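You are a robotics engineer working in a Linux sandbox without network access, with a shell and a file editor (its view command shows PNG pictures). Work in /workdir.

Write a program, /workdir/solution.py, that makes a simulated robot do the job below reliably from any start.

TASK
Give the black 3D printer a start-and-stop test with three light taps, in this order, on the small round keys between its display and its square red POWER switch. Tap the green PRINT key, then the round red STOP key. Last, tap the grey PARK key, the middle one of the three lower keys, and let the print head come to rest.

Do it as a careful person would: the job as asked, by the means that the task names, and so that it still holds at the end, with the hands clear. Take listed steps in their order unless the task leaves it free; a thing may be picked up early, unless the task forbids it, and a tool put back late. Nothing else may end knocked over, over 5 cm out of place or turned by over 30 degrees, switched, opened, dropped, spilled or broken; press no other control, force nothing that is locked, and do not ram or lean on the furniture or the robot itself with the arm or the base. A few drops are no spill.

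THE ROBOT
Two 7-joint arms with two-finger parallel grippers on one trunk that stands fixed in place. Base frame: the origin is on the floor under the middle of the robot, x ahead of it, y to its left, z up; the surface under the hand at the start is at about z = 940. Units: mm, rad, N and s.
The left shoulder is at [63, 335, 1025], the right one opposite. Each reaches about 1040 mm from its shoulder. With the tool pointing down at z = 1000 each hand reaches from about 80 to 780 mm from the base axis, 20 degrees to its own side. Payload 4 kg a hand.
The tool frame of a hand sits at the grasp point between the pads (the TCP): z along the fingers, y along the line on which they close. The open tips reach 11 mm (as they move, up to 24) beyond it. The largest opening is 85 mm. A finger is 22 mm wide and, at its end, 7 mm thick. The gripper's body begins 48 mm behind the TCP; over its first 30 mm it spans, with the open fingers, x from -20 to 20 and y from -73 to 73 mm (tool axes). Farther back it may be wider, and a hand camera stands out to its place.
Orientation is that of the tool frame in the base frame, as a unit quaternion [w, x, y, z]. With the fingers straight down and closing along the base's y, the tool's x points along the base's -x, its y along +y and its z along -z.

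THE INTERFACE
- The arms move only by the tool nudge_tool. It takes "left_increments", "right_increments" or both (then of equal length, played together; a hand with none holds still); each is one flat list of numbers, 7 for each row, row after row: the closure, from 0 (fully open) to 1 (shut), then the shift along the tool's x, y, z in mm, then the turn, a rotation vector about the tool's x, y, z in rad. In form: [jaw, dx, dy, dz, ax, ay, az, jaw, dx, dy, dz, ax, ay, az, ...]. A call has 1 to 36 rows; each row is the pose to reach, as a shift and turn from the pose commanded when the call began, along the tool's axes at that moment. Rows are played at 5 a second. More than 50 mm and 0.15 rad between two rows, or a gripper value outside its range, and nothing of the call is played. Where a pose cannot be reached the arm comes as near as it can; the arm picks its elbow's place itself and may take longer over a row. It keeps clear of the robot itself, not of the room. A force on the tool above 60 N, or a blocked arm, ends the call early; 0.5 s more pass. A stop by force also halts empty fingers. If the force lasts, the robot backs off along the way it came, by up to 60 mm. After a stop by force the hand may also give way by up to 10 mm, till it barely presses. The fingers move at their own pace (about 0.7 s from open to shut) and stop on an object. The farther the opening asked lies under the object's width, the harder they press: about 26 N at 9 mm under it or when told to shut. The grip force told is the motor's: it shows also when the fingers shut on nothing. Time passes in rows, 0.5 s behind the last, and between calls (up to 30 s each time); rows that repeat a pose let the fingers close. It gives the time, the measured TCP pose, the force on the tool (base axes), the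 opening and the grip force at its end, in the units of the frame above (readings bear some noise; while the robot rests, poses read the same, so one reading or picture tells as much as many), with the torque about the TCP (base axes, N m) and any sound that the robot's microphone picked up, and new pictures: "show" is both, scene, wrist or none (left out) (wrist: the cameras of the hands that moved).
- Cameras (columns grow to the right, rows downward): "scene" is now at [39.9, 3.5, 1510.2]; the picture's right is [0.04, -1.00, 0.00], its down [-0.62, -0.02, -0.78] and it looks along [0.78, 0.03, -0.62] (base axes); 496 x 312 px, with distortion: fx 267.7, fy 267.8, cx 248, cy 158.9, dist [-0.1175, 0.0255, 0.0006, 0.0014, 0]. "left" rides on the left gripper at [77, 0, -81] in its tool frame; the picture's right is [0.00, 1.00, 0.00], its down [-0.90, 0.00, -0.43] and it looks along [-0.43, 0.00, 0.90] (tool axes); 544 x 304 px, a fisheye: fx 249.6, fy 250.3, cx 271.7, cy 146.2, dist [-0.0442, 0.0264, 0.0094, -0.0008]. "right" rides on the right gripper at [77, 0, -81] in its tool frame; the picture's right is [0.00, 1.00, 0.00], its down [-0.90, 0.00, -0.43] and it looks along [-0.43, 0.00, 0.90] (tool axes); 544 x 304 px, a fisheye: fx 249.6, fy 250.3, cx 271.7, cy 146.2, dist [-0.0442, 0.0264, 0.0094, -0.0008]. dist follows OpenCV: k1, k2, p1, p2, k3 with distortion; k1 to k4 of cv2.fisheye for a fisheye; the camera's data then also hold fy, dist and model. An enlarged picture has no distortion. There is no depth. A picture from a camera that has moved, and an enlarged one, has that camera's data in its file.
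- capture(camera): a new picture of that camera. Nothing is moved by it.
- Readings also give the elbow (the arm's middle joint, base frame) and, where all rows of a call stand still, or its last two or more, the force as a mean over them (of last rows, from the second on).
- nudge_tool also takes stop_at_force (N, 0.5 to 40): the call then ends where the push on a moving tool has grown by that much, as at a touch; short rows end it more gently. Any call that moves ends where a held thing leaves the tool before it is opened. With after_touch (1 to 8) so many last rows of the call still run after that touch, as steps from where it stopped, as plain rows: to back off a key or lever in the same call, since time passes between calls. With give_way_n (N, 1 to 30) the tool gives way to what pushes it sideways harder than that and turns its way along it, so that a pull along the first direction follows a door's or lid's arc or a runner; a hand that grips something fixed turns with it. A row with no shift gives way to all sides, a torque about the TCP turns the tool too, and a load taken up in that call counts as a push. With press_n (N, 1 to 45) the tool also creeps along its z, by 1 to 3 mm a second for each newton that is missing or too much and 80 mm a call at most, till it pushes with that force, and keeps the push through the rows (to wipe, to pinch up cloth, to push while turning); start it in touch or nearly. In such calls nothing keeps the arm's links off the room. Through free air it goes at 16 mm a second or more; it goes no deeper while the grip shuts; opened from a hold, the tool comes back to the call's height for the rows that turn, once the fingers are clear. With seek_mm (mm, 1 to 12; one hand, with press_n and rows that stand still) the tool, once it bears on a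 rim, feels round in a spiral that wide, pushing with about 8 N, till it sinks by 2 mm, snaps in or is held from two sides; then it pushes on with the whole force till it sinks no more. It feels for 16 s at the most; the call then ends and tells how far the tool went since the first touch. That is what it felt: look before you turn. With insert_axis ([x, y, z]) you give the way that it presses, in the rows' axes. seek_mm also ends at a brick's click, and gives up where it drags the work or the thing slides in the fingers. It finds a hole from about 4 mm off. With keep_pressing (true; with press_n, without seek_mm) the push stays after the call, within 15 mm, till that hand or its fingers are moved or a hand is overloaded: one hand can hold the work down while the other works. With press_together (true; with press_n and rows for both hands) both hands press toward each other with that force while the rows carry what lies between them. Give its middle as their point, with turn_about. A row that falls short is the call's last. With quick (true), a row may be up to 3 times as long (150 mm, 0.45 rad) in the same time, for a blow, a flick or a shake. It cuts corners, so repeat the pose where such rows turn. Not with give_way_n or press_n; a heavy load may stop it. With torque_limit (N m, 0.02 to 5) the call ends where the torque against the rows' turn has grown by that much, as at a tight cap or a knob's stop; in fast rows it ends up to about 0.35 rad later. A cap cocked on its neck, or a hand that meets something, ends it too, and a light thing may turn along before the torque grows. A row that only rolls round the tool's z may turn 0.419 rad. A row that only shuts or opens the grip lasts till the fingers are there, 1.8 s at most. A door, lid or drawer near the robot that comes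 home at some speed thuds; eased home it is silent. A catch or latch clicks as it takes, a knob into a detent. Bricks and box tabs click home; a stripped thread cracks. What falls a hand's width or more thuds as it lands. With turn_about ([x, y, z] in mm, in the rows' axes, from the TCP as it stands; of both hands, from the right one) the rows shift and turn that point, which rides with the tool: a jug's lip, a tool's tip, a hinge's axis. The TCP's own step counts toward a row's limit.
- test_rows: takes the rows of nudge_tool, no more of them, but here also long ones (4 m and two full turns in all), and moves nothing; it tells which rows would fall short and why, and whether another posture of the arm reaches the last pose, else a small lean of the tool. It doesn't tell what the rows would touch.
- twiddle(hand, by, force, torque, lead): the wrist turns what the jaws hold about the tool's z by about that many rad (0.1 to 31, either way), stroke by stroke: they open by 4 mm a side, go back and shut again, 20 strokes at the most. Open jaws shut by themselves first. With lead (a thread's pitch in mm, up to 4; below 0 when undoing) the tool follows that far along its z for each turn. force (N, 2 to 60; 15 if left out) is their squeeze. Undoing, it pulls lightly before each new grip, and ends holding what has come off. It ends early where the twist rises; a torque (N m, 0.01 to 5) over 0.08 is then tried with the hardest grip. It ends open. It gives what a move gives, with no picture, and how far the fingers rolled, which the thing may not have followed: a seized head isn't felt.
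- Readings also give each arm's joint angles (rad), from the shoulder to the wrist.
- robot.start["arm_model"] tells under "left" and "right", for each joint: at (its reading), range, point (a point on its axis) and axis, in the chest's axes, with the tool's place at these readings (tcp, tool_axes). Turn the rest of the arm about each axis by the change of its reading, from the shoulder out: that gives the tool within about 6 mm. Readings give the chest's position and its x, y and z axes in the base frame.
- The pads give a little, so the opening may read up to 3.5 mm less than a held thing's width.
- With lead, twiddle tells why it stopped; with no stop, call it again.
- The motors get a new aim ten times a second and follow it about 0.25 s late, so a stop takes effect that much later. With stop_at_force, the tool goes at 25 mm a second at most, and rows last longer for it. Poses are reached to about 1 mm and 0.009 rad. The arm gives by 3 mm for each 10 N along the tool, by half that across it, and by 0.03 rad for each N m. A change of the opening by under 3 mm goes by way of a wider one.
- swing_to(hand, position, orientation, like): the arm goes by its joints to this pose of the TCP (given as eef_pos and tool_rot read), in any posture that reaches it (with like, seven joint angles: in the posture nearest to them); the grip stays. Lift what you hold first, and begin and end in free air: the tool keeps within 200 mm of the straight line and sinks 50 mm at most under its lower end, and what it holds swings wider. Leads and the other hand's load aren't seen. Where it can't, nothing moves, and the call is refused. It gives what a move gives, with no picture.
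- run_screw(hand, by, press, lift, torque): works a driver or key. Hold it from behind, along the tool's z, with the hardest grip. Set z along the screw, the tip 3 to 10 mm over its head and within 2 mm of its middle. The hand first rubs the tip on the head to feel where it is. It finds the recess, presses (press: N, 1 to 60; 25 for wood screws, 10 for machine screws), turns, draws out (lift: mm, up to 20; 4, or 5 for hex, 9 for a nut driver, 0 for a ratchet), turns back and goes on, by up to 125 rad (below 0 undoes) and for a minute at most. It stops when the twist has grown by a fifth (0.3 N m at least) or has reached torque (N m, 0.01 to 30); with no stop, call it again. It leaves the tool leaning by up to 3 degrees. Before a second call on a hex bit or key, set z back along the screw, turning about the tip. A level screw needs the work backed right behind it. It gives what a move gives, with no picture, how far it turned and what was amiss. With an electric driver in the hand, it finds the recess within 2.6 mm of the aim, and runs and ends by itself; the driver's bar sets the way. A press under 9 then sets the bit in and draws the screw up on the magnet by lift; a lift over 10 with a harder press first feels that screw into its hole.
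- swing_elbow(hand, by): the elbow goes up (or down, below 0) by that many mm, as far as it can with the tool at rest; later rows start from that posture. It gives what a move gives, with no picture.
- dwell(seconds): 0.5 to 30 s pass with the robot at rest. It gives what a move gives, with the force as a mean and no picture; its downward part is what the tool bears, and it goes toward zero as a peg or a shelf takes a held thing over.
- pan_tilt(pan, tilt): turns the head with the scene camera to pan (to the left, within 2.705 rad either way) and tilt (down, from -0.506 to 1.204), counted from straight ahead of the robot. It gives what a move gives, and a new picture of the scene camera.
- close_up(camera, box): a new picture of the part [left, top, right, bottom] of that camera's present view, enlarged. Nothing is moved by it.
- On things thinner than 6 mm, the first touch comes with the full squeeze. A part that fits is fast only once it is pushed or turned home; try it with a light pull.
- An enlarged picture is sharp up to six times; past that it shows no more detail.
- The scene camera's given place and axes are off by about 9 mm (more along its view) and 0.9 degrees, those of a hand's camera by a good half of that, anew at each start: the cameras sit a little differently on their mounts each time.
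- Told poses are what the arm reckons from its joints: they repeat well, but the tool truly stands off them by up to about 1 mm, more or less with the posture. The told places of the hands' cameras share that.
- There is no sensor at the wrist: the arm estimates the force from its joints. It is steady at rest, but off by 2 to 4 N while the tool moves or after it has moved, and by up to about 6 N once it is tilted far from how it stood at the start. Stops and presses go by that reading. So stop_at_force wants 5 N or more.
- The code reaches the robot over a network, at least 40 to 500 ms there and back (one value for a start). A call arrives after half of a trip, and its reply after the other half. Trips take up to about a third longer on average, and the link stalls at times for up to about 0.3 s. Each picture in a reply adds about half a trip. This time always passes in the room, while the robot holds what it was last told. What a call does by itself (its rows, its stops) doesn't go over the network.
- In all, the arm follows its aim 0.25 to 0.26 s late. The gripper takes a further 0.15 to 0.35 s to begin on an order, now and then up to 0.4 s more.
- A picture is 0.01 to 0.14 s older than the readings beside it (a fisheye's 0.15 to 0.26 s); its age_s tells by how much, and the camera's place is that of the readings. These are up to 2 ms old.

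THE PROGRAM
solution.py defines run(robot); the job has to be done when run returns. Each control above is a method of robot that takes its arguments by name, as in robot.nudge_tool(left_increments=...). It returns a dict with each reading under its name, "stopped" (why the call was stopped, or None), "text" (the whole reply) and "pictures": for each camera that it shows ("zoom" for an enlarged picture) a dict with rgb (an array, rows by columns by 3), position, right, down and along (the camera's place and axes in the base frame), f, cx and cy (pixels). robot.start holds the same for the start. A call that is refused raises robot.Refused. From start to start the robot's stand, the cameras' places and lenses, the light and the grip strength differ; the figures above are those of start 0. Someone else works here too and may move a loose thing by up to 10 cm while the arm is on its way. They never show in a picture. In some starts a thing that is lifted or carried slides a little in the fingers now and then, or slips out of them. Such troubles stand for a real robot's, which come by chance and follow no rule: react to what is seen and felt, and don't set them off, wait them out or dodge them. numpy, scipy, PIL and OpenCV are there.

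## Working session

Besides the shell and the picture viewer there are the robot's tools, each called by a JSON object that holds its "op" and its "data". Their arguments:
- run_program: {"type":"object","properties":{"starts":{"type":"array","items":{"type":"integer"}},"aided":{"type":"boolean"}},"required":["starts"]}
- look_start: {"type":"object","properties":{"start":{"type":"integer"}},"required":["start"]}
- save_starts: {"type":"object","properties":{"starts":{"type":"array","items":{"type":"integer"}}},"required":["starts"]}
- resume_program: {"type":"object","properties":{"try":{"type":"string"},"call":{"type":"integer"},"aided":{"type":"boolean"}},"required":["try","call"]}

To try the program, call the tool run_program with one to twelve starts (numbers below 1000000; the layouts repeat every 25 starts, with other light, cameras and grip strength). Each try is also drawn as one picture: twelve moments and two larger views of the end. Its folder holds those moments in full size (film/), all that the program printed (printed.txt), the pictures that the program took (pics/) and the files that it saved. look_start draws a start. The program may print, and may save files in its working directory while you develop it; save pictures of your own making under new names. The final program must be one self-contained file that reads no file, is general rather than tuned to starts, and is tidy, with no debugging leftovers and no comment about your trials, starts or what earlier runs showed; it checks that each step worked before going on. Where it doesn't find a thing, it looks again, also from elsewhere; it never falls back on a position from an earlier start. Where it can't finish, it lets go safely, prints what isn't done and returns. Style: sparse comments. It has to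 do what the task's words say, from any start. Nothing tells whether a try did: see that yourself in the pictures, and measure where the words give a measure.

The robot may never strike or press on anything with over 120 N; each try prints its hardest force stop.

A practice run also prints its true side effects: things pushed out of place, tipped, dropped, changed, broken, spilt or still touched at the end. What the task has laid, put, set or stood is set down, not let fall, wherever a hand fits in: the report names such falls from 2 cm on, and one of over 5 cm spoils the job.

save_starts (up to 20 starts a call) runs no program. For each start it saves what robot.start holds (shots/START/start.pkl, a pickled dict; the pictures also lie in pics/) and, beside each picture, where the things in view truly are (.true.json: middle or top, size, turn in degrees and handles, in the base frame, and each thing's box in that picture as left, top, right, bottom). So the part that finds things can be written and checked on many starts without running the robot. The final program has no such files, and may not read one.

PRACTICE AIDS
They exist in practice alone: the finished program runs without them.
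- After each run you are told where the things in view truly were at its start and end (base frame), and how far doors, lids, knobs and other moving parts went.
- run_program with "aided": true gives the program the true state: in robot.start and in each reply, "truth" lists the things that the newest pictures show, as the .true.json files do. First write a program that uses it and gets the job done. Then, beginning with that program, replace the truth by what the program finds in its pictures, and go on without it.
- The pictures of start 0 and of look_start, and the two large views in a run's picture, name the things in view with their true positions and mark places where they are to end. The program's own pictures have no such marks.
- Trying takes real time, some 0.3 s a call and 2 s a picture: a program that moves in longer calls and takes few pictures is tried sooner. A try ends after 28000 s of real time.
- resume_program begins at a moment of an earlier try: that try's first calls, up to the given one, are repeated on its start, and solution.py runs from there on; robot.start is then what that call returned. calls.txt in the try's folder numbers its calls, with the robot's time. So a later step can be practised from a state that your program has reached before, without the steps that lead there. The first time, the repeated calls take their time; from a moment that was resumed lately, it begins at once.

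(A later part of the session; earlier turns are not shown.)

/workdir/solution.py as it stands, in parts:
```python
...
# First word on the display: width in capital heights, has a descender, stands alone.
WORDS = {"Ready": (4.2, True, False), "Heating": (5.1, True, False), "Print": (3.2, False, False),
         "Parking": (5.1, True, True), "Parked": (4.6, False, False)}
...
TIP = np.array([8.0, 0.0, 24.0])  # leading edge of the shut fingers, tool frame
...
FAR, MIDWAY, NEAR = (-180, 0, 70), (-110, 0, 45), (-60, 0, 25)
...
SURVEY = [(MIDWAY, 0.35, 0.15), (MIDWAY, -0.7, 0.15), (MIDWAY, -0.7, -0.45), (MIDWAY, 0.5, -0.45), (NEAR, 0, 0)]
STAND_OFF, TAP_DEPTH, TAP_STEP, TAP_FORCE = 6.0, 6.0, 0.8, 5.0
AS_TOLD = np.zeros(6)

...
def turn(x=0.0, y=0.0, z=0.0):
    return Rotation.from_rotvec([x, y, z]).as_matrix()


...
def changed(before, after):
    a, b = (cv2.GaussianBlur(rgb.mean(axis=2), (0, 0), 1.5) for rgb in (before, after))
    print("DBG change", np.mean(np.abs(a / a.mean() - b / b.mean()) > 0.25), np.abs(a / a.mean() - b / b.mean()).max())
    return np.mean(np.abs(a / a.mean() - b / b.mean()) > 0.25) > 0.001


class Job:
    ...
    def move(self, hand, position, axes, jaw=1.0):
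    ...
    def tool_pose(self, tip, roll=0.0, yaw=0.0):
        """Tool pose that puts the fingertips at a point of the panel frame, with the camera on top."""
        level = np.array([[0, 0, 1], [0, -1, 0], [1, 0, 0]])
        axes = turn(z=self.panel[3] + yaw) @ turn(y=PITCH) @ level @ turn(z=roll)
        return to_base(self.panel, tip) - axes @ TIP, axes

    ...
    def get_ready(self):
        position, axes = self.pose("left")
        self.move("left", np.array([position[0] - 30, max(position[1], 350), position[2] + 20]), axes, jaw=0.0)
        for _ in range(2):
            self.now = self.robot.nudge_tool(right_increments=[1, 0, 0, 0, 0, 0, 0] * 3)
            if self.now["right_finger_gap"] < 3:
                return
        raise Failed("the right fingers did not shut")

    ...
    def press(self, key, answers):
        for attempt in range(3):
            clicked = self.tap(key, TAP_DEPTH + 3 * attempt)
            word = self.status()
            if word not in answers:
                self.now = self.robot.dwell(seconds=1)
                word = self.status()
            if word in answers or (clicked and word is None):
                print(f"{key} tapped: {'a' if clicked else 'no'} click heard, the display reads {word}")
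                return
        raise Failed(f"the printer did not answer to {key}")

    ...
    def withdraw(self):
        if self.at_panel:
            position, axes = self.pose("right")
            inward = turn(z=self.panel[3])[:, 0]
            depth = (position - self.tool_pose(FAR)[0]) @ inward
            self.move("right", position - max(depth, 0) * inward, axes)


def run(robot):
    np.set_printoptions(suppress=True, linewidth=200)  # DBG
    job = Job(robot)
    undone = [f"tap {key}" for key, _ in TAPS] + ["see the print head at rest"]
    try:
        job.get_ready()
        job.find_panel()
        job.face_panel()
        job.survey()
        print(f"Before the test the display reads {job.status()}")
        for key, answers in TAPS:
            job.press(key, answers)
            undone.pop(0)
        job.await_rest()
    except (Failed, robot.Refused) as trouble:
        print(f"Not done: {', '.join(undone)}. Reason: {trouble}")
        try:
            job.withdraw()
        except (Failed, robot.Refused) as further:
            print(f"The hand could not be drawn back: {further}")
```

{"op": "run_program", "data": {"starts": [0,1,2,3]}}

```text
start 0: the program ran to its end; ended at 71 s after 41 calls; force stops 0; side effects: none; picture: runs/009_start0/film.png
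truly, at the start (base frame, mm): cylinder middle [510.0, 250.0, 1013.0], turned 90.0 degrees; finished tray middle [510.0, 250.0, 957.0], turned 92.0 degrees; bench scale tare button middle [464.0, 440.0, 959.0], slid to -0.0 (shut 0.0, open 2.0); cube with shifted layers middle [631.0, 327.0, 952.0], turned 136.0 degrees; gauge ring middle [685.0, 210.0, 952.0], turned 90.0 degrees
truly, at the end (base frame, mm): printer print key middle [831.0, 64.0, 1112.0], slid to -0.0 (shut 0.0, open 3.0); printer stop key middle [831.0, 12.0, 1112.0], slid to -0.0 (shut 0.0, open 3.0); printer park key middle [831.0, 38.0, 1078.0], slid to -0.0 (shut 0.0, open 3.0); printer heat key middle [831.0, 7.0, 1078.0], slid to -0.0 (shut 0.0, open 3.0); printer home key middle [831.0, 69.0, 1078.0], slid to -0.0 (shut 0.0, open 3.0); printer power switch middle [829.0, 55.0, 1009.0], turned to 12.0 degrees (shut -12.0, open 12.0); upright cable chain middle [879.0, -44.0, 1155.0], slid to 0.5 (shut -2.0, open 168.0); gauge ring middle [685.0, 210.0, 952.0], turned 90.0 degrees; cylinder middle [510.0, 250.0, 1013.0], turned 90.0 degrees; print platform middle [810.0, -168.0, 1036.0], slid to 0.1 (shut 0.0, open 160.0); finished tray middle [510.0, 250.0, 957.0], turned 92.0 degrees; bristle brush middle [810.0, 210.0, 957.0], turned -170.0 degrees; filament printer middle [906.0, -134.0, 1212.0], turned 90.0 degrees; bench scale tare button middle [464.0, 440.0, 959.0], slid to -0.0 (shut 0.0, open 2.0); glue stick cap middle [740.0, 335.0, 1022.0], turned -100.0 degrees; cube with shifted layers middle [631.0, 327.0, 952.0], turned 136.0 degrees
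truly, parts that move: bench scale tare button slides from 0 (shut) to 2 (open) mm: -0 at the start, -0 to -0 on the way, -0 at the end; printer print key slides from 0 (shut) to 3 (open) mm: -0 at the start, -0 to -0 on the way, -0 at the end; printer stop key slides from 0 (shut) to 3 (open) mm: -0 at the start, -0 to -0 on the way, -0 at the end; printer park key slides from 0 (shut) to 3 (open) mm: -0 at the start, -0 to -0 on the way, -0 at the end; printer heat key slides from 0 (shut) to 3 (open) mm: -0 at the start, -0 to -0 on the way, -0 at the end; printer home key slides from 0 (shut) to 3 (open) mm: -0 at the start, -0 to -0 on the way, -0 at the end; upright cable chain slides from -2 (shut) to 168 (open) mm: 0 at the start, 0 to 63.1 on the way, 0.5 at the end; printer power switch turns from -12 (shut) to 12 (open) degrees: 12 at the start, 12 to 12 on the way, 12 at the end
DBG scene 2 [ 835.206   21.422 1101.012   -0.002] 0.3934989173313586
DBG locate 21.1 [ 823.898   32.238 1079.049    0.003] 0.09
DBG survey 6 [ 826.985   39.487 1078.106    0.013] [-8.462 -0.461  2.512  0.003  0.004 -0.005] 0.72
DBG locate 36.0 [ 826.881   39.706 1078.43     0.012] 0.15
DBG shape (np.float64(4.183098591549296), np.True_, False)
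Before the test the display reads Ready
DBG tap PRINT 42.5 [794.5, 66.2, 1111.4] None ['a touch in row 15; it went on from row 17', 'heard: click']
DBG locate 44.0 [ 827.268   39.462 1078.547    0.012] 0.16
DBG shape (np.float64(5.105263157894737), np.True_, False)
PRINT tapped: a click heard, the display reads Heating
DBG tap STOP 50.2 [795.0, 13.2, 1111.2] None ['a touch in row 14; it went on from row 17', 'heard: click']
DBG locate 51.7 [ 826.986   39.7   1078.18     0.013] 0.16
DBG shape (np.float64(4.1875), np.True_, False)
STOP tapped: a click heard, the display reads Ready
DBG tap PARK 58.4 [794.5, 39.9, 1077.6] None ['a touch in row 16; it went on from row 17', 'heard: click']
DBG locate 60.0 [ 826.676   38.889 1077.768    0.012] 0.14
DBG shape (np.float64(5.142857142857143), np.True_, True)
PARK tapped: a click heard, the display reads Parking
DBG locate 62.4 [ 827.089   38.857 1078.919    0.014] 0.14
DBG shape (np.float64(5.112244897959184), np.True_, True)
DBG change 0.05658731389578164 2.028685554305207
DBG locate 67.2 [ 827.032   38.834 1078.546    0.014] 0.14
DBG shape (np.float64(4.582089552238806), np.False_, False)
DBG change 1.2923904052936311e-05 0.2641672738737644
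The print head is at rest, the display reads Parked

start 1: the program ran to its end; ended at 77 s after 41 calls; force stops 0; side effects: none; picture: runs/009_start1/film.png
truly, at the start (base frame, mm): printer print key middle [881.0, 14.0, 1112.0], slid to -0.0 (shut 0.0, open 3.0); printer stop key middle [881.0, -38.0, 1112.0], slid to -0.0 (shut 0.0, open 3.0); printer park key middle [881.0, -12.0, 1078.0], slid to -0.0 (shut 0.0, open 3.0); cylinder middle [560.0, 200.0, 1013.0], turned 90.0 degrees; finished tray middle [560.0, 200.0, 957.0], turned 92.0 degrees; bench scale tare button middle [514.0, 390.0, 959.0], slid to -0.0 (shut 0.0, open 2.0)
truly, at the end (base frame, mm): printer print key middle [881.0, 14.0, 1112.0], slid to -0.0 (shut 0.0, open 3.0); printer stop key middle [881.0, -38.0, 1112.0], slid to -0.0 (shut 0.0, open 3.0); printer park key middle [881.0, -12.0, 1078.0], slid to -0.0 (shut 0.0, open 3.0); printer home key middle [881.0, 19.0, 1078.0], slid to -0.0 (shut 0.0, open 3.0); printer heat key middle [881.0, -43.0, 1078.0], slid to -0.0 (shut 0.0, open 3.0); printer power switch middle [879.0, 5.0, 1009.0], turned to 12.0 degrees (shut -12.0, open 12.0); gauge ring middle [735.0, 160.0, 952.0], turned 90.0 degrees; upright cable chain middle [929.0, -94.0, 1155.0], slid to 0.5 (shut -2.0, open 168.0); cylinder middle [560.0, 200.0, 1013.0], turned 90.0 degrees; print platform middle [860.0, -218.0, 1036.0], slid to 0.1 (shut 0.0, open 160.0); finished tray middle [560.0, 200.0, 957.0], turned 92.0 degrees; bristle brush middle [860.0, 160.0, 957.0], turned -170.0 degrees; filament printer middle [956.0, -184.0, 1212.0], turned 90.0 degrees; glue stick cap middle [790.0, 285.0, 1022.0], turned -100.0 degrees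; cube with shifted layers middle [681.0, 277.0, 952.0], turned 136.0 degrees; bench scale tare button middle [514.0, 390.0, 959.0], slid to -0.0 (shut 0.0, open 2.0)
truly, parts that move: printer print key slides from 0 (shut) to 3 (open) mm: -0 at the start, -0 to -0 on the way, -0 at the end; printer stop key slides from 0 (shut) to 3 (open) mm: -0 at the start, -0 to -0 on the way, -0 at the end; printer park key slides from 0 (shut) to 3 (open) mm: -0 at the start, -0 to -0 on the way, -0 at the end; bench scale tare button slides from 0 (shut) to 2 (open) mm: -0 at the start, -0 to -0 on the way, -0 at the end; printer heat key slides from 0 (shut) to 3 (open) mm: -0 at the start, -0 to -0 on the way, -0 at the end; printer home key slides from 0 (shut) to 3 (open) mm: -0 at the start, -0 to -0 on the way, -0 at the end; printer power switch turns from -12 (shut) to 12 (open) degrees: 12 at the start, 12 to 12 on the way, 12 at the end; upright cable chain slides from -2 (shut) to 168 (open) mm: 0 at the start, 0 to 65.8 on the way, 0.5 at the end
DBG scene 2 [ 879.493  -12.641 1077.985    0.02 ] 0.41873550888791394
DBG locate 22.3 [ 878.322  -13.003 1085.594   -0.014] 0.21
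DBG survey 6 [ 876.874  -12.144 1078.685    0.002] [ 0.386  6.804  3.305  0.002 -0.003 -0.007] 0.37
DBG locate 38.9 [ 876.514  -11.817 1078.966    0.003] 0.19
DBG shape (np.float64(4.138888888888889), np.True_, False)
Before the test the display reads Ready
DBG tap PRINT 46.0 [844.5, 14.7, 1112.1] None ['a touch in row 16; it went on from row 17', 'heard: click']
DBG locate 47.5 [ 876.822  -12.163 1078.724    0.003] 0.18
DBG shape (np.float64(5.0344827586206895), np.True_, False)
PRINT tapped: a click heard, the display reads Heating
DBG tap STOP 54.3 [844.6, -38.1, 1111.6] None ['a touch in row 15; it went on from row 17', 'heard: click']
DBG locate 55.8 [ 876.738  -12.164 1078.594    0.003] 0.19
DBG shape (np.float64(4.075757575757576), np.True_, False)
STOP tapped: a click heard, the display reads Ready
DBG tap PARK 62.6 [845.5, -12.9, 1076.5] None ['a touch in row 14; it went on from row 17', 'heard: click']
DBG locate 64.2 [ 876.579  -12.433 1078.737    0.002] 0.24
DBG shape (np.float64(5.0606060606060606), np.True_, True)
PARK tapped: a click heard, the display reads Parking
DBG locate 66.9 [ 876.961  -11.932 1078.629   -0.001] 0.17
DBG shape (np.float64(5.070707070707071), np.True_, True)
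DBG change 0.06639009511993382 2.0966521363496815
DBG locate 72.4 [ 876.517  -12.134 1078.82    -0.002] 0.16
DBG shape (np.float64(4.514705882352941), np.False_, False)
DBG change 1.2923904052936311e-05 0.26570404318068164
The print head is at rest, the display reads Parked

start 2: the program ran to its end; ended at 66 s after 40 calls; force stops 0; side effects: none; picture: runs/009_start2/film.png
truly, at the start (base frame, mm): cylinder middle [510.0, 200.0, 1013.0], turned 90.0 degrees; finished tray middle [510.0, 200.0, 957.0], turned 92.0 degrees; bench scale tare button middle [464.0, 390.0, 959.0], slid to -0.0 (shut 0.0, open 2.0); cube with shifted layers middle [631.0, 277.0, 952.0], turned 136.0 degrees; gauge ring middle [685.0, 160.0, 952.0], turned 90.0 degrees
truly, at the end (base frame, mm): printer print key middle [831.0, 14.0, 1112.0], slid to -0.0 (shut 0.0, open 3.0); printer stop key middle [831.0, -38.0, 1112.0], slid to -0.0 (shut 0.0, open 3.0); printer park key middle [831.0, -12.0, 1078.0], slid to -0.0 (shut 0.0, open 3.0); printer heat key middle [831.0, -43.0, 1078.0], slid to -0.0 (shut 0.0, open 3.0); printer home key middle [831.0, 19.0, 1078.0], slid to -0.0 (shut 0.0, open 3.0); printer power switch middle [829.0, 5.0, 1009.0], turned to 12.0 degrees (shut -12.0, open 12.0); gauge ring middle [685.0, 160.0, 952.0], turned 90.0 degrees; upright cable chain middle [879.0, -94.0, 1155.0], slid to 0.5 (shut -2.0, open 168.0); cylinder middle [510.0, 200.0, 1013.0], turned 90.0 degrees; print platform middle [810.0, -218.0, 1036.0], slid to 0.1 (shut 0.0, open 160.0); finished tray middle [510.0, 200.0, 957.0], turned 92.0 degrees; bench scale tare button middle [464.0, 390.0, 959.0], slid to -0.0 (shut 0.0, open 2.0); bristle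 brush middle [810.0, 160.0, 957.0], turned -170.0 degrees; filament printer middle [906.0, -184.0, 1212.0], turned 90.0 degrees; glue stick cap middle [740.0, 285.0, 1022.0], turned -100.0 degrees; cube with shifted layers middle [631.0, 277.0, 952.0], turned 136.0 degrees
truly, parts that move: bench scale tare button slides from 0 (shut) to 2 (open) mm: -0 at the start, -0 to -0 on the way, -0 at the end; printer print key slides from 0 (shut) to 3 (open) mm: -0 at the start, -0 to -0 on the way, -0 at the end; printer stop key slides from 0 (shut) to 3 (open) mm: -0 at the start, -0 to -0 on the way, -0 at the end; printer park key slides from 0 (shut) to 3 (open) mm: -0 at the start, -0 to -0 on the way, -0 at the end; printer home key slides from 0 (shut) to 3 (open) mm: -0 at the start, -0 to -0 on the way, -0 at the end; printer heat key slides from 0 (shut) to 3 (open) mm: -0 at the start, -0 to -0 on the way, -0 at the end; printer power switch turns from -12 (shut) to 12 (open) degrees: 12 at the start, 12 to 12 on the way, 12 at the end; upright cable chain slides from -2 (shut) to 168 (open) mm: 0 at the start, 0 to 60.9 on the way, 0.5 at the end
DBG scene 2 [ 814.89     1.973 1082.74    -0.001] 0.2571951786120519
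DBG locate 21.1 [ 825.192  -11.286 1085.275    0.018] 0.11
DBG survey 6 [ 826.952  -11.099 1077.509    0.012] [-2.58   8.458  6.399  0.012  0.006  0.004] 0.68
DBG locate 34.8 [ 826.36   -10.567 1077.506    0.012] 0.16
DBG shape (np.float64(4.242857142857143), np.True_, False)
Before the test the display reads Ready
DBG tap PRINT 41.1 [794.9, 14.9, 1110.2] None ['a touch in row 16; it went on from row 17', 'heard: click']
DBG locate 42.5 [ 826.656  -11.125 1077.269    0.012] 0.15
DBG shape (np.float64(5.087719298245614), np.True_, False)
PRINT tapped: a click heard, the display reads Heating
DBG tap STOP 48.6 [795.1, -37.6, 1109.4] None ['a touch in row 15; it went on from row 17', 'heard: click']
DBG locate 50.0 [ 826.692  -10.299 1077.211    0.013] 0.14
DBG shape (np.float64(4.1875), np.True_, False)
STOP tapped: a click heard, the display reads Ready
DBG tap PARK 56.0 [794.8, -10.4, 1075.7] None ['a touch in row 14; it went on from row 17', 'heard: click']
DBG locate 57.5 [ 826.561  -11.03  1077.49     0.013] 0.17
DBG shape (np.float64(5.112244897959184), np.True_, True)
PARK tapped: a click heard, the display reads Parking
DBG locate 59.7 [ 826.989  -11.513 1077.755    0.011] 0.14
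DBG shape (np.float64(5.122448979591836), np.True_, True)
DBG change 0.05958565963606286 1.9413367360631637
DBG locate 62.6 [ 826.655  -11.181 1077.726    0.013] 0.14
DBG shape (np.float64(4.651515151515151), np.False_, False)
DBG change 6.4619520264681555e-06 0.25317374098730244
The print head is at rest, the display reads Parked

start 3: the program ran to its end; ended at 68 s after 40 calls; force stops 0; side effects: none; picture: runs/009_start3/film.png
truly, at the start (base frame, mm): cylinder middle [510.0, 250.0, 1013.0], turned 90.0 degrees; finished tray middle [510.0, 250.0, 957.0], turned 92.0 degrees; bench scale tare button middle [464.0, 440.0, 959.0], slid to -0.0 (shut 0.0, open 2.0); cube with shifted layers middle [631.0, 327.0, 952.0], turned 136.0 degrees; gauge ring middle [685.0, 210.0, 952.0], turned 90.0 degrees
truly, at the end (base frame, mm): printer print key middle [831.0, 64.0, 1112.0], slid to -0.0 (shut 0.0, open 3.0); printer stop key middle [831.0, 12.0, 1112.0], slid to -0.0 (shut 0.0, open 3.0); printer park key middle [831.0, 38.0, 1078.0], slid to -0.0 (shut 0.0, open 3.0); printer heat key middle [831.0, 7.0, 1078.0], slid to -0.0 (shut 0.0, open 3.0); printer home key middle [831.0, 69.0, 1078.0], slid to -0.0 (shut 0.0, open 3.0); printer power switch middle [829.0, 55.0, 1009.0], turned to 12.0 degrees (shut -12.0, open 12.0); gauge ring middle [685.0, 210.0, 952.0], turned 90.0 degrees; upright cable chain middle [879.0, -44.0, 1155.0], slid to 0.5 (shut -2.0, open 168.0); cylinder middle [510.0, 250.0, 1013.0], turned 90.0 degrees; print platform middle [810.0, -168.0, 1036.0], slid to 0.1 (shut 0.0, open 160.0); finished tray middle [510.0, 250.0, 957.0], turned 92.0 degrees; bristle brush middle [810.0, 210.0,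 957.0], turned -170.0 degrees; filament printer middle [906.0, -134.0, 1212.0], turned 90.0 degrees; bench scale tare button middle [464.0, 440.0, 959.0], slid to -0.0 (shut 0.0, open 2.0); glue stick cap middle [740.0, 335.0, 1022.0], turned -100.0 degrees; cube with shifted layers middle [631.0, 327.0, 952.0], turned 136.0 degrees
truly, parts that move: bench scale tare button slides from 0 (shut) to 2 (open) mm: -0 at the start, -0 to -0 on the way, -0 at the end; printer print key slides from 0 (shut) to 3 (open) mm: -0 at the start, -0 to -0 on the way, -0 at the end; printer stop key slides from 0 (shut) to 3 (open) mm: -0 at the start, -0 to -0 on the way, -0 at the end; printer park key slides from 0 (shut) to 3 (open) mm: -0 at the start, -0 to -0 on the way, -0 at the end; printer heat key slides from 0 (shut) to 3 (open) mm: -0 at the start, -0 to -0 on the way, -0 at the end; printer home key slides from 0 (shut) to 3 (open) mm: -0 at the start, -0 to -0 on the way, -0 at the end; printer power switch turns from -12 (shut) to 12 (open) degrees: 12 at the start, 12 to 12 on the way, 12 at the end; upright cable chain slides from -2 (shut) to 168 (open) mm: 0 at the start, 0 to 64.1 on the way, 0.5 at the end
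DBG scene 2 [ 805.069   24.02  1082.68    -0.024] 0.4323285855194165
DBG locate 20.7 [ 822.878   35.166 1079.277    0.019] 0.07
DBG survey 6 [ 827.816   37.502 1077.094    0.001] [-3.961 -0.304  4.604  0.003  0.003  0.011] 0.56
DBG locate 35.6 [ 827.471   37.779 1077.397    0.002] 0.18
DBG shape (np.float64(4.138888888888889), np.True_, False)
Before the test the display reads Ready
DBG tap PRINT 42.0 [795.5, 63.6, 1110.2] None ['a touch in row 15; it went on from row 17', 'heard: click']
DBG locate 43.5 [ 827.831   37.492 1077.197    0.   ] 0.16
DBG shape (np.float64(4.9491525423728815), np.True_, False)
PRINT tapped: a click heard, the display reads Heating
DBG tap STOP 49.7 [795.0, 11.3, 1110.1] None ['a touch in row 14; it went on from row 17', 'heard: click']
DBG locate 51.2 [ 827.535   37.21  1077.139   -0.   ] 0.16
DBG shape (np.float64(4.0606060606060606), np.True_, False)
STOP tapped: a click heard, the display reads Ready
DBG tap PARK 57.4 [795.0, 37.1, 1076.2] None ['a touch in row 14; it went on from row 17', 'heard: click']
DBG locate 58.9 [ 827.747   37.591 1077.164    0.001] 0.18
DBG shape (np.float64(5.0606060606060606), np.True_, True)
PARK tapped: a click heard, the display reads Parking
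DBG locate 61.2 [ 828.234   37.374 1076.992   -0.002] 0.1
DBG shape (np.float64(5.02), np.True_, True)
DBG change 0.0522319582299421 1.7504254998354034
DBG locate 64.4 [ 827.982   37.679 1077.236   -0.002] 0.12
DBG shape (np.float64(4.529411764705882), np.False_, False)
DBG change 0.0 0.19817593512703735
The print head is at rest, the display reads Parked
```

View /workdir/runs/009_start1/film.png

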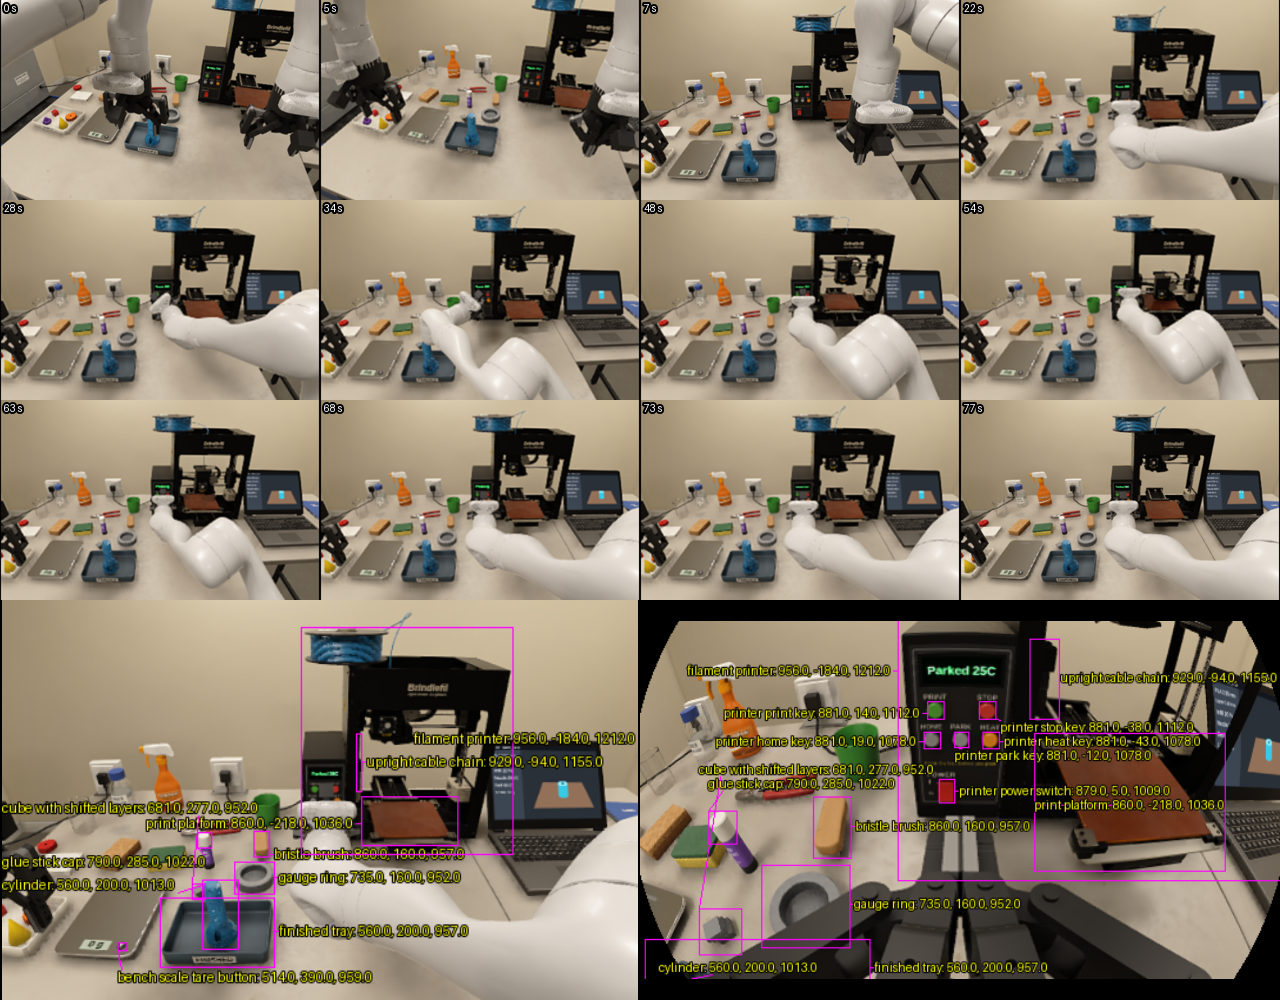

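```bash
cd /workdir; python3 - <<'E'
s=open('solution.py').read()
def rep(a,b):
    global s
    assert s.count(a)==1,a
    s=s.replace(a,b)
rep("STAND_OFF, TAP_DEPTH, TAP_STEP, TAP_FORCE = 6.0, 6.0, 0.8, 5.0\n",
    "STAND_OFF, TAP_DEPTH, TAP_STEP, TAP_FORCE = 6.0, 4.6, 1.0, 6.0\nCLEARANCE = 240.0\n")
rep("for attempt in range(3):\n            clicked = self.tap(key, TAP_DEPTH + 3 * attempt)","for attempt in range(4):\n            clicked = self.tap(key, TAP_DEPTH + 2 * attempt)")
rep('''        self.move("left", np.array([position[0] - 30, max(position[1], 350), position[2] + 20]), axes, jaw=0.0)
''','''        aside = np.array([position[0] - 30, max(position[1], 360), position[2] + 20])
        self.move("left", aside, turn(z=0.5) @ axes, jaw=0.0)
''')
rep('''    return np.mean(np.abs(a / a.mean() - b / b.mean()) > 0.25) > 0.001''','''    return np.mean(np.abs(a / a.mean() - b / b.mean()) > 0.4) > 0.001''')
rep('''print("DBG change", np.mean(np.abs(a / a.mean() - b / b.mean()) > 0.25)''','''print("DBG change", np.mean(np.abs(a / a.mean() - b / b.mean()) > 0.4)''')
rep('''            depth = (position - self.tool_pose(FAR)[0]) @ inward
            self.move("right", position - max(depth, 0) * inward, axes)
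''','''            gap = (self.panel[:3] - position - axes @ TIP) @ inward
            self.move("right", position - max(CLEARANCE - gap, 0) * inward, axes)
''')
rep('''        try:
            job.withdraw()
        except (Failed, robot.Refused) as further:
            print(f"The hand could not be drawn back: {further}")
''','''    try:
        job.withdraw()
    except (Failed, robot.Refused) as trouble:
        print(f"The hand could not be drawn further back: {trouble}")
''')
rep('''"Ready": (4.2, True, False), "Heating": (5.1, True, False)''','''"Ready": (4.15, True, False), "Heating": (5.05, True, False)''')
open('dbg.py','w').write(s)
s+='''

_run = run
def run(robot):
    global TAP_DEPTH, find_keys
    y = robot.start["left_eef_pos"][1]
    mode = {173: "refuse", 161: "short", 115: "slow", 183: "blind"}[round(y)]
    print("MODE", mode)
    class Wrap:
        start = robot.start
        Refused = robot.Refused
        def __getattr__(self, name):
            return getattr(robot, name)
        def swing_to(self, **k):
            if mode == "refuse":
                return robot.swing_to(**{**k, "position": [3000, 0, 1200]})
            return robot.swing_to(**k)
        def pan_tilt(self, pan, tilt):
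            if mode == "refuse":
                return robot.pan_tilt(pan=pan + 0.45, tilt=tilt + 0.15)
            return robot.pan_tilt(pan=pan, tilt=tilt)
    if mode == "short":
        TAP_DEPTH = 0.6
    if mode == "slow":
        tap = Job.tap
        def late(self, key, depth):
            c = tap(self, key, depth)
            if key == "PRINT":
                self.now = robot.dwell(seconds=9)
            return False
        Job.tap = late
    if mode == "blind":
        survey = Job.survey
        def then_blind(self):
            global find_keys
            survey(self)
            find_keys = lambda rgb: None
        Job.survey = then_blind
    _run(Wrap())
'''
open('solution.py','w').write(s)
E
```

```text
(no output)
```

{"op": "run_program", "data": {"starts": [0,1,2,3]}}

```text
start 0: the program ran to its end; ended at 28 s after 19 calls; force stops 0; side effects: none; picture: runs/010_start0/film.png
truly, at the start (base frame, mm): cylinder middle [510.0, 250.0, 1013.0], turned 90.0 degrees; finished tray middle [510.0, 250.0, 957.0], turned 92.0 degrees; bench scale tare button middle [464.0, 440.0, 959.0], slid to -0.0 (shut 0.0, open 2.0); cube with shifted layers middle [631.0, 327.0, 952.0], turned 136.0 degrees; gauge ring middle [685.0, 210.0, 952.0], turned 90.0 degrees
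truly, at the end (base frame, mm): printer print key middle [831.0, 64.0, 1112.0], slid to -0.0 (shut 0.0, open 3.0); printer stop key middle [831.0, 12.0, 1112.0], slid to -0.0 (shut 0.0, open 3.0); printer park key middle [831.0, 38.0, 1078.0], slid to -0.0 (shut 0.0, open 3.0); printer heat key middle [831.0, 7.0, 1078.0], slid to -0.0 (shut 0.0, open 3.0); printer home key middle [831.0, 69.0, 1078.0], slid to -0.0 (shut 0.0, open 3.0); printer power switch middle [829.0, 55.0, 1009.0], turned to 12.0 degrees (shut -12.0, open 12.0); upright cable chain middle [879.0, -44.0, 1155.0], slid to 0.0 (shut -2.0, open 168.0); print platform middle [810.0, -168.0, 1036.0], slid to 0.0 (shut 0.0, open 160.0); gauge ring middle [685.0, 210.0, 952.0], turned 90.0 degrees; filament printer middle [906.0, -134.0, 1212.0], turned 90.0 degrees; bristle brush middle [810.0, 210.0, 957.0], turned -170.0 degrees; cylinder middle [510.0, 250.0, 1013.0], turned 90.0 degrees; print head middle [904.0, -123.0, 1289.0], slid to -0.0 (shut -5.0, open 125.0); finished tray middle [510.0, 250.0, 957.0], turned 92.0 degrees; bench scale tare button middle [464.0, 440.0, 959.0], slid to -0.0 (shut 0.0, open 2.0); glue stick cap middle [740.0, 335.0, 1022.0], turned -100.0 degrees
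truly, parts that move: bench scale tare button slides from 0 (shut) to 2 (open) mm: -0 at the start, -0 to -0 on the way, -0 at the end; printer print key slides from 0 (shut) to 3 (open) mm: -0 at the start, -0 to -0 on the way, -0 at the end; printer stop key slides from 0 (shut) to 3 (open) mm: -0 at the start, -0 to -0 on the way, -0 at the end; printer park key slides from 0 (shut) to 3 (open) mm: -0 at the start, -0 to -0 on the way, -0 at the end; printer heat key slides from 0 (shut) to 3 (open) mm: -0 at the start, -0 to -0 on the way, -0 at the end; printer home key slides from 0 (shut) to 3 (open) mm: -0 at the start, -0 to -0 on the way, -0 at the end; printer power switch turns from -12 (shut) to 12 (open) degrees: 12 at the start, 12 to 12 on the way, 12 at the end; upright cable chain slides from -2 (shut) to 168 (open) mm: 0 at the start, 0 to 0 on the way, 0 at the end
MODE refuse
DBG scene 2 [ 836.143   24.612 1102.568   -0.018] 0.44966177666276036
DBG locate 17.2 [ 823.414   31.375 1079.519    0.009] 0.15
Not done: tap PRINT, tap STOP, tap PARK, see the print head at rest. Reason: the right hand did not get where it was sent (stopped in row 7 (right hand): the arm was blocked; the commanded pose is now the measured one)
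The hand could not be drawn further back: the right hand did not get where it was sent (stopped in row 3 (right hand): the arm was blocked (forearm on something outside); the commanded pose is now the measured one)

start 1: the program ran to its end; ended at 109 s after 66 calls; force stops 0; side effects: none; picture: runs/010_start1/film.png
truly, at the start (base frame, mm): printer print key middle [881.0, 14.0, 1112.0], slid to -0.0 (shut 0.0, open 3.0); printer stop key middle [881.0, -38.0, 1112.0], slid to -0.0 (shut 0.0, open 3.0); printer park key middle [881.0, -12.0, 1078.0], slid to -0.0 (shut 0.0, open 3.0); cylinder middle [560.0, 200.0, 1013.0], turned 90.0 degrees; finished tray middle [560.0, 200.0, 957.0], turned 92.0 degrees; bench scale tare button middle [514.0, 390.0, 959.0], slid to -0.0 (shut 0.0, open 2.0)
truly, at the end (base frame, mm): printer print key middle [881.0, 14.0, 1112.0], slid to -0.0 (shut 0.0, open 3.0); printer stop key middle [881.0, -38.0, 1112.0], slid to -0.0 (shut 0.0, open 3.0); printer park key middle [881.0, -12.0, 1078.0], slid to -0.0 (shut 0.0, open 3.0); cylinder middle [560.0, 200.0, 1013.0], turned 90.0 degrees; printer home key middle [881.0, 19.0, 1078.0], slid to -0.0 (shut 0.0, open 3.0); printer heat key middle [881.0, -43.0, 1078.0], slid to -0.0 (shut 0.0, open 3.0); gauge ring middle [735.0, 160.0, 952.0], turned 90.0 degrees; finished tray middle [560.0, 200.0, 957.0], turned 92.0 degrees; printer power switch middle [879.0, 5.0, 1009.0], turned to 12.0 degrees (shut -12.0, open 12.0); upright cable chain middle [929.0, -94.0, 1155.0], slid to 0.5 (shut -2.0, open 168.0); print platform middle [860.0, -218.0, 1036.0], slid to 0.1 (shut 0.0, open 160.0); bench scale tare button middle [514.0, 390.0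, 959.0], slid to -0.0 (shut 0.0, open 2.0); cube with shifted layers middle [681.0, 277.0, 952.0], turned 136.0 degrees; bristle brush middle [860.0, 160.0, 957.0], turned -170.0 degrees; glue stick cap middle [790.0, 285.0, 1022.0], turned -100.0 degrees; glue stick middle [790.0, 285.0, 982.0], turned -100.0 degrees
truly, parts that move: printer print key slides from 0 (shut) to 3 (open) mm: -0 at the start, -0 to -0 on the way, -0 at the end; printer stop key slides from 0 (shut) to 3 (open) mm: -0 at the start, -0 to -0 on the way, -0 at the end; printer park key slides from 0 (shut) to 3 (open) mm: -0 at the start, -0 to -0 on the way, -0 at the end; bench scale tare button slides from 0 (shut) to 2 (open) mm: -0 at the start, -0 to -0 on the way, -0 at the end; printer heat key slides from 0 (shut) to 3 (open) mm: -0 at the start, -0 to -0 on the way, -0 at the end; printer home key slides from 0 (shut) to 3 (open) mm: -0 at the start, -0 to -0 on the way, -0 at the end; printer power switch turns from -12 (shut) to 12 (open) degrees: 12 at the start, 12 to 12 on the way, 12 at the end; upright cable chain slides from -2 (shut) to 168 (open) mm: 0 at the start, 0 to 66.7 on the way, 0.5 at the end

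DBG locate 22.1 [ 878.342  -13.105 1085.749   -0.014] 0.21
DBG survey 6 [ 876.853  -12.11  1078.752    0.002] [ 0.445  6.685  3.172  0.001 -0.003 -0.007] 0.44
DBG locate 38.4 [ 876.51   -11.988 1078.861    0.003] 0.18
DBG shape (np.float64(4.138888888888889), np.True_, False)
Before the test the display reads Ready
DBG tap PRINT 43.3 [842.4, 14.4, 1111.7] None []
DBG locate 44.8 [ 876.565  -11.991 1078.884    0.003] 0.18
DBG shape (np.float64(4.197183098591549), np.True_, False)
DBG locate 47.2 [ 876.716  -12.286 1078.747    0.004] 0.18
DBG shape (np.float64(4.138888888888889), np.True_, False)
DBG tap PRINT 52.4 [843.9, 14.0, 1111.7] None ['heard: click']
DBG locate 54.2 [ 876.579  -12.11  1079.281    0.002] 0.19
DBG shape (np.float64(4.9491525423728815), np.True_, False)
PRINT tapped: a click heard, the display reads Heating
DBG tap STOP 59.3 [842.1, -38.7, 1112.7] None []
DBG locate 60.8 [ 876.788  -12.38  1079.073    0.002] 0.23
DBG shape (np.float64(3.0714285714285716), np.False_, False)
DBG locate 63.1 [ 876.828  -12.237 1078.878    0.002] 0.18
DBG shape (np.float64(3.076923076923077), np.False_, False)
DBG tap STOP 68.4 [844.7, -38.6, 1111.3] None ['heard: click']
DBG locate 70.0 [ 876.463  -12.346 1078.787    0.004] 0.19
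DBG shape (np.float64(4.075757575757576), np.True_, False)
STOP tapped: a click heard, the display reads Ready
DBG tap PARK 74.9 [841.9, -12.3, 1078.5] None []
DBG locate 76.5 [ 876.526  -12.35  1078.85     0.003] 0.21
DBG shape (np.float64(4.138888888888889), np.True_, False)
DBG locate 78.7 [ 876.491  -12.462 1078.954    0.003] 0.2
DBG shape (np.float64(4.125), np.True_, False)
DBG tap PARK 84.0 [843.0, -12.3, 1078.4] None []
DBG locate 85.6 [ 876.513  -12.065 1078.82     0.004] 0.21
DBG shape (np.float64(4.125), np.True_, False)
DBG locate 87.9 [ 876.509  -12.035 1078.797    0.004] 0.18
DBG shape (np.float64(4.138888888888889), np.True_, False)
DBG tap PARK 93.6 [845.5, -12.8, 1077.9] None ['heard: click']
DBG locate 95.2 [ 876.679  -12.327 1078.815    0.003] 0.17
DBG shape (np.float64(5.070707070707071), np.True_, True)
PARK tapped: a click heard, the display reads Parking
DBG locate 97.9 [ 876.979  -11.704 1078.729   -0.001] 0.14
DBG shape (np.float64(5.02), np.True_, True)
DBG change 0.06590544871794872 2.1641802709120435
DBG locate 103.4 [ 876.82   -11.996 1078.789   -0.001] 0.15
DBG shape (np.float64(4.529411764705882), np.False_, False)
DBG change 0.0 0.1333255565510887
The print head is at rest, the display reads Parked

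start 2: the program ran to its end; ended at 73 s after 42 calls; force stops 0; side effects: none; picture: runs/010_start2/film.png
truly, at the start (base frame, mm): cylinder middle [510.0, 200.0, 1013.0], turned 90.0 degrees; finished tray middle [510.0, 200.0, 957.0], turned 92.0 degrees; bench scale tare button middle [464.0, 390.0, 959.0], slid to -0.0 (shut 0.0, open 2.0); cube with shifted layers middle [631.0, 277.0, 952.0], turned 136.0 degrees; gauge ring middle [685.0, 160.0, 952.0], turned 90.0 degrees
truly, at the end (base frame, mm): printer print key middle [831.0, 14.0, 1112.0], slid to -0.0 (shut 0.0, open 3.0); printer stop key middle [831.0, -38.0, 1112.0], slid to -0.0 (shut 0.0, open 3.0); printer park key middle [831.0, -12.0, 1078.0], slid to -0.0 (shut 0.0, open 3.0); cylinder middle [510.0, 200.0, 1013.0], turned 90.0 degrees; printer heat key middle [831.0, -43.0, 1078.0], slid to -0.0 (shut 0.0, open 3.0); printer home key middle [831.0, 19.0, 1078.0], slid to -0.0 (shut 0.0, open 3.0); gauge ring middle [685.0, 160.0, 952.0], turned 90.0 degrees; finished tray middle [510.0, 200.0, 957.0], turned 92.0 degrees; printer power switch middle [829.0, 5.0, 1009.0], turned to 12.0 degrees (shut -12.0, open 12.0); bench scale tare button middle [464.0, 390.0, 959.0], slid to -0.0 (shut 0.0, open 2.0); upright cable chain middle [879.0, -94.0, 1155.0], slid to 0.5 (shut -2.0, open 168.0); print platform middle [810.0, -218.0, 1036.0], slid to 0.0 (shut 0.0, open 160.0); bristle brush middle [810.0, 160.0, 957.0], turned -170.0 degrees; cube with shifted layers middle [631.0, 277.0, 952.0], turned 136.0 degrees; glue stick cap middle [740.0, 285.0, 1022.0], turned -100.0 degrees; bench scale middle [550.0, 445.0, 949.0], turned -90.0 degrees
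truly, parts that move: bench scale tare button slides from 0 (shut) to 2 (open) mm: -0 at the start, -0 to -0 on the way, -0 at the end; printer print key slides from 0 (shut) to 3 (open) mm: -0 at the start, -0 to -0 on the way, -0 at the end; printer stop key slides from 0 (shut) to 3 (open) mm: -0 at the start, -0 to -0 on the way, -0 at the end; printer park key slides from 0 (shut) to 3 (open) mm: -0 at the start, -0 to -0 on the way, -0 at the end; printer home key slides from 0 (shut) to 3 (open) mm: -0 at the start, -0 to -0 on the way, -0 at the end; printer heat key slides from 0 (shut) to 3 (open) mm: -0 at the start, -0 to -0 on the way, -0 at the end; printer power switch turns from -12 (shut) to 12 (open) degrees: 12 at the start, 12 to 12 on the way, 12 at the end; upright cable chain slides from -2 (shut) to 168 (open) mm: 0 at the start, 0 to 66.3 on the way, 0.5 at the end
MODE slow
DBG scene 2 [ 814.418    1.91  1082.999    0.001] 0.3261265021207574
DBG locate 20.7 [ 825.412  -11.566 1085.301    0.018] 0.12
DBG survey 6 [ 826.669  -10.654 1077.174    0.017] [-2.281  8.245  6.562  0.009  0.004  0.   ] 0.36
DBG locate 34.3 [ 826.321  -10.317 1076.977    0.018] 0.18
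DBG shape (np.float64(4.183098591549296), np.True_, False)
Before the test the display reads Ready
DBG tap PRINT 39.2 [795.3, 15.5, 1109.4] None ['heard: click']
DBG locate 50.2 [ 826.994  -10.663 1076.78     0.019] 0.17
DBG shape (np.float64(3.14), np.False_, False)
PRINT tapped: no click heard, the display reads Print
DBG tap STOP 55.7 [800.0, -36.9, 1110.3] None ['a touch in row 13; it went on from row 14', 'heard: click']
DBG locate 57.0 [ 826.524  -10.276 1076.843    0.018] 0.16
DBG shape (np.float64(4.092307692307692), np.True_, False)
STOP tapped: no click heard, the display reads Ready
DBG tap PARK 62.0 [795.7, -10.0, 1076.1] None ['heard: click']
DBG locate 63.4 [ 826.613  -10.398 1077.295    0.017] 0.19
DBG shape (np.float64(5.1020408163265305), np.True_, True)
PARK tapped: no click heard, the display reads Parking
DBG locate 65.6 [ 826.425  -10.809 1077.298    0.02 ] 0.18
DBG shape (np.float64(5.175257731958763), np.True_, True)
DBG change 0.07171474358974358 2.034917416915757
DBG locate 68.5 [ 826.236  -10.299 1077.538    0.02 ] 0.18
DBG shape (np.float64(4.636363636363637), np.False_, False)
DBG change 0.0 0.24228835911157592
The print head is at rest, the display reads Parked

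start 3: the program ran to its end; ended at 46 s after 34 calls; force stops 0; side effects: none; picture: runs/010_start3/film.png
truly, at the start (base frame, mm): cylinder middle [510.0, 250.0, 1013.0], turned 90.0 degrees; finished tray middle [510.0, 250.0, 957.0], turned 92.0 degrees; bench scale tare button middle [464.0, 440.0, 959.0], slid to -0.0 (shut 0.0, open 2.0); cube with shifted layers middle [631.0, 327.0, 952.0], turned 136.0 degrees; gauge ring middle [685.0, 210.0, 952.0], turned 90.0 degrees
truly, at the end (base frame, mm): printer print key middle [831.0, 64.0, 1112.0], slid to -0.0 (shut 0.0, open 3.0); printer stop key middle [831.0, 12.0, 1112.0], slid to -0.0 (shut 0.0, open 3.0); printer park key middle [831.0, 38.0, 1078.0], slid to -0.0 (shut 0.0, open 3.0); printer heat key middle [831.0, 7.0, 1078.0], slid to -0.0 (shut 0.0, open 3.0); printer home key middle [831.0, 69.0, 1078.0], slid to -0.0 (shut 0.0, open 3.0); print platform middle [810.0, -168.0, 1036.0], slid to 0.0 (shut 0.0, open 160.0); upright cable chain middle [879.0, -44.0, 1155.0], slid to 0.0 (shut -2.0, open 168.0); printer power switch middle [829.0, 55.0, 1009.0], turned to 12.0 degrees (shut -12.0, open 12.0); cylinder middle [510.0, 250.0, 1013.0], turned 90.0 degrees; bench scale tare button middle [464.0, 440.0, 959.0], slid to -0.0 (shut 0.0, open 2.0); gauge ring middle [685.0, 210.0, 952.0], turned 90.0 degrees; finished tray middle [510.0, 250.0, 957.0], turned 92.0 degrees; print head middle [904.0, -123.0, 1289.0], slid to -0.0 (shut -5.0, open 125.0); filament printer middle [906.0, -134.0, 1212.0], turned 90.0 degrees; bristle brush middle [810.0, 210.0, 957.0], turned -170.0 degrees; bench scale middle [550.0, 495.0, 949.0], turned -90.0 degrees
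truly, parts that move: bench scale tare button slides from 0 (shut) to 2 (open) mm: -0 at the start, -0 to -0 on the way, -0 at the end; printer print key slides from 0 (shut) to 3 (open) mm: -0 at the start, -0 to -0 on the way, -0 at the end; printer stop key slides from 0 (shut) to 3 (open) mm: -0 at the start, -0 to -0 on the way, -0 at the end; printer park key slides from 0 (shut) to 3 (open) mm: -0 at the start, -0 to -0 on the way, -0 at the end; printer heat key slides from 0 (shut) to 3 (open) mm: -0 at the start, -0 to -0 on the way, -0 at the end; printer home key slides from 0 (shut) to 3 (open) mm: -0 at the start, -0 to -0 on the way, -0 at the end; printer power switch turns from -12 (shut) to 12 (open) degrees: 12 at the start, 12 to 12 on the way, 12 at the end; upright cable chain slides from -2 (shut) to 168 (open) mm: 0 at the start, 0 to 0 on the way, 0 at the end
MODE blind
DBG scene 2 [ 805.144   24.098 1082.591   -0.024] 0.4294333570844185
DBG locate 20.9 [ 822.937   35.072 1079.131    0.018] 0.05
DBG survey 6 [ 827.987   38.176 1077.443   -0.002] [-4.336 -0.159  4.723  0.004  0.001  0.012] 0.6
DBG no keys 75
DBG no keys 100
DBG no keys 160
DBG no keys 75
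DBG no keys 100
DBG no keys 160
DBG no keys 75
DBG no keys 100
DBG no keys 160
DBG no keys 75
DBG no keys 100
DBG no keys 160
Not done: tap PRINT, tap STOP, tap PARK, see the print head at rest. Reason: the hand camera did not find the keys
```

```bash
cd /workdir; cat runs/010_start0/calls.txt | tr '\n' ';'; python3 -c "
import cv2
a=cv2.imread('runs/010_start0/film.png');cv2.imwrite('m.png',a[200:])"
```

```text
1 2.4 s nudge_tool;2 5.0 s nudge_tool;3 6.5 s pan_tilt;4 6.8 s close_up;5 7.1 s close_up;6 7.4 s close_up;7 7.7 s close_up;8 8.0 s close_up;9 8.3 s close_up;10 12.3 s nudge_tool;11 17.2 s nudge_tool;12 17.4 s close_up;13 19.5 s nudge_tool;14 19.7 s close_up;15 22.8 s nudge_tool;16 22.9 s close_up;17 26.4 s nudge_tool;18 27.7 s nudge_tool;
```

View /workdir/m.png

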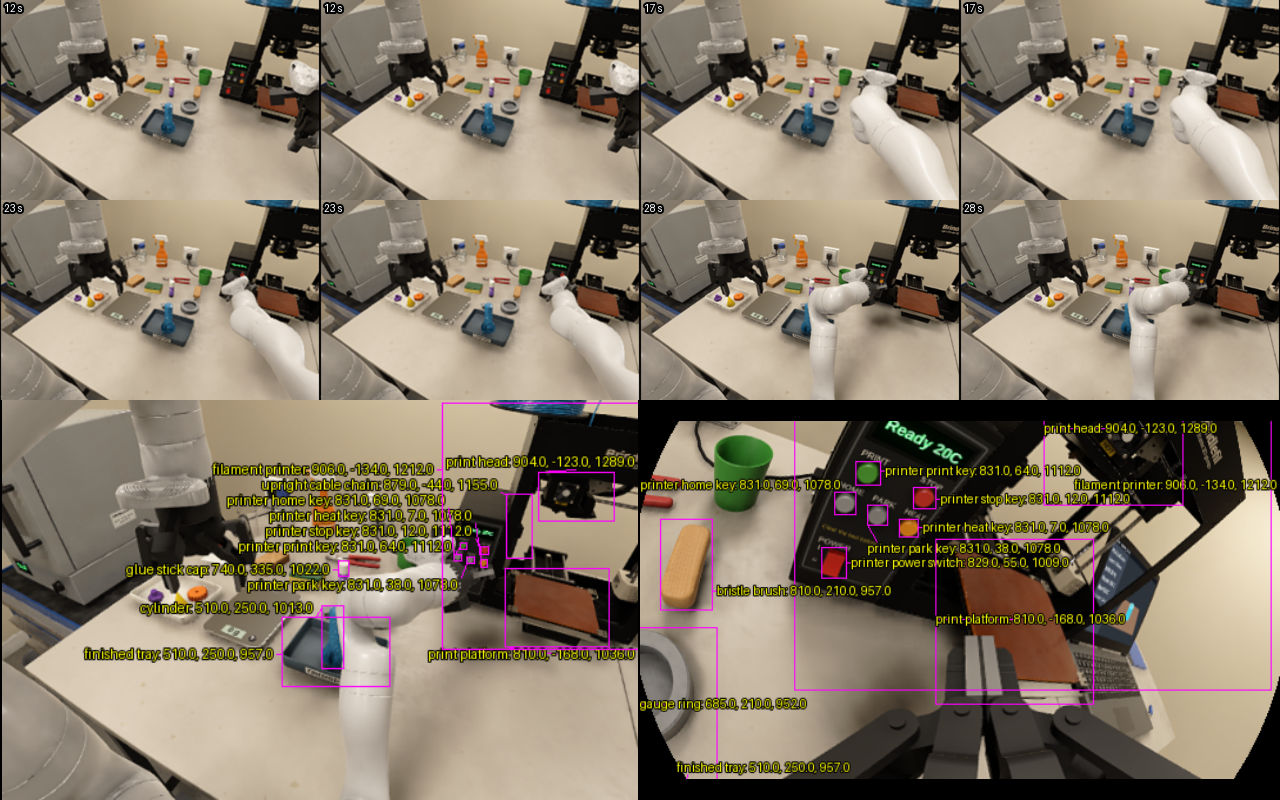

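```bash
cd /workdir; cat > solution.py <<'E'
def run(robot):
    r=robot.start
    print(r['right_eef_pos'],r['right_elbow'],r['right_joint angles'])
    robot.pan_tilt(pan=0.0,tilt=1.2)
    robot.pan_tilt(pan=-0.9,tilt=1.2)
    robot.capture(camera='left')
E
```

```text
(no output)
```

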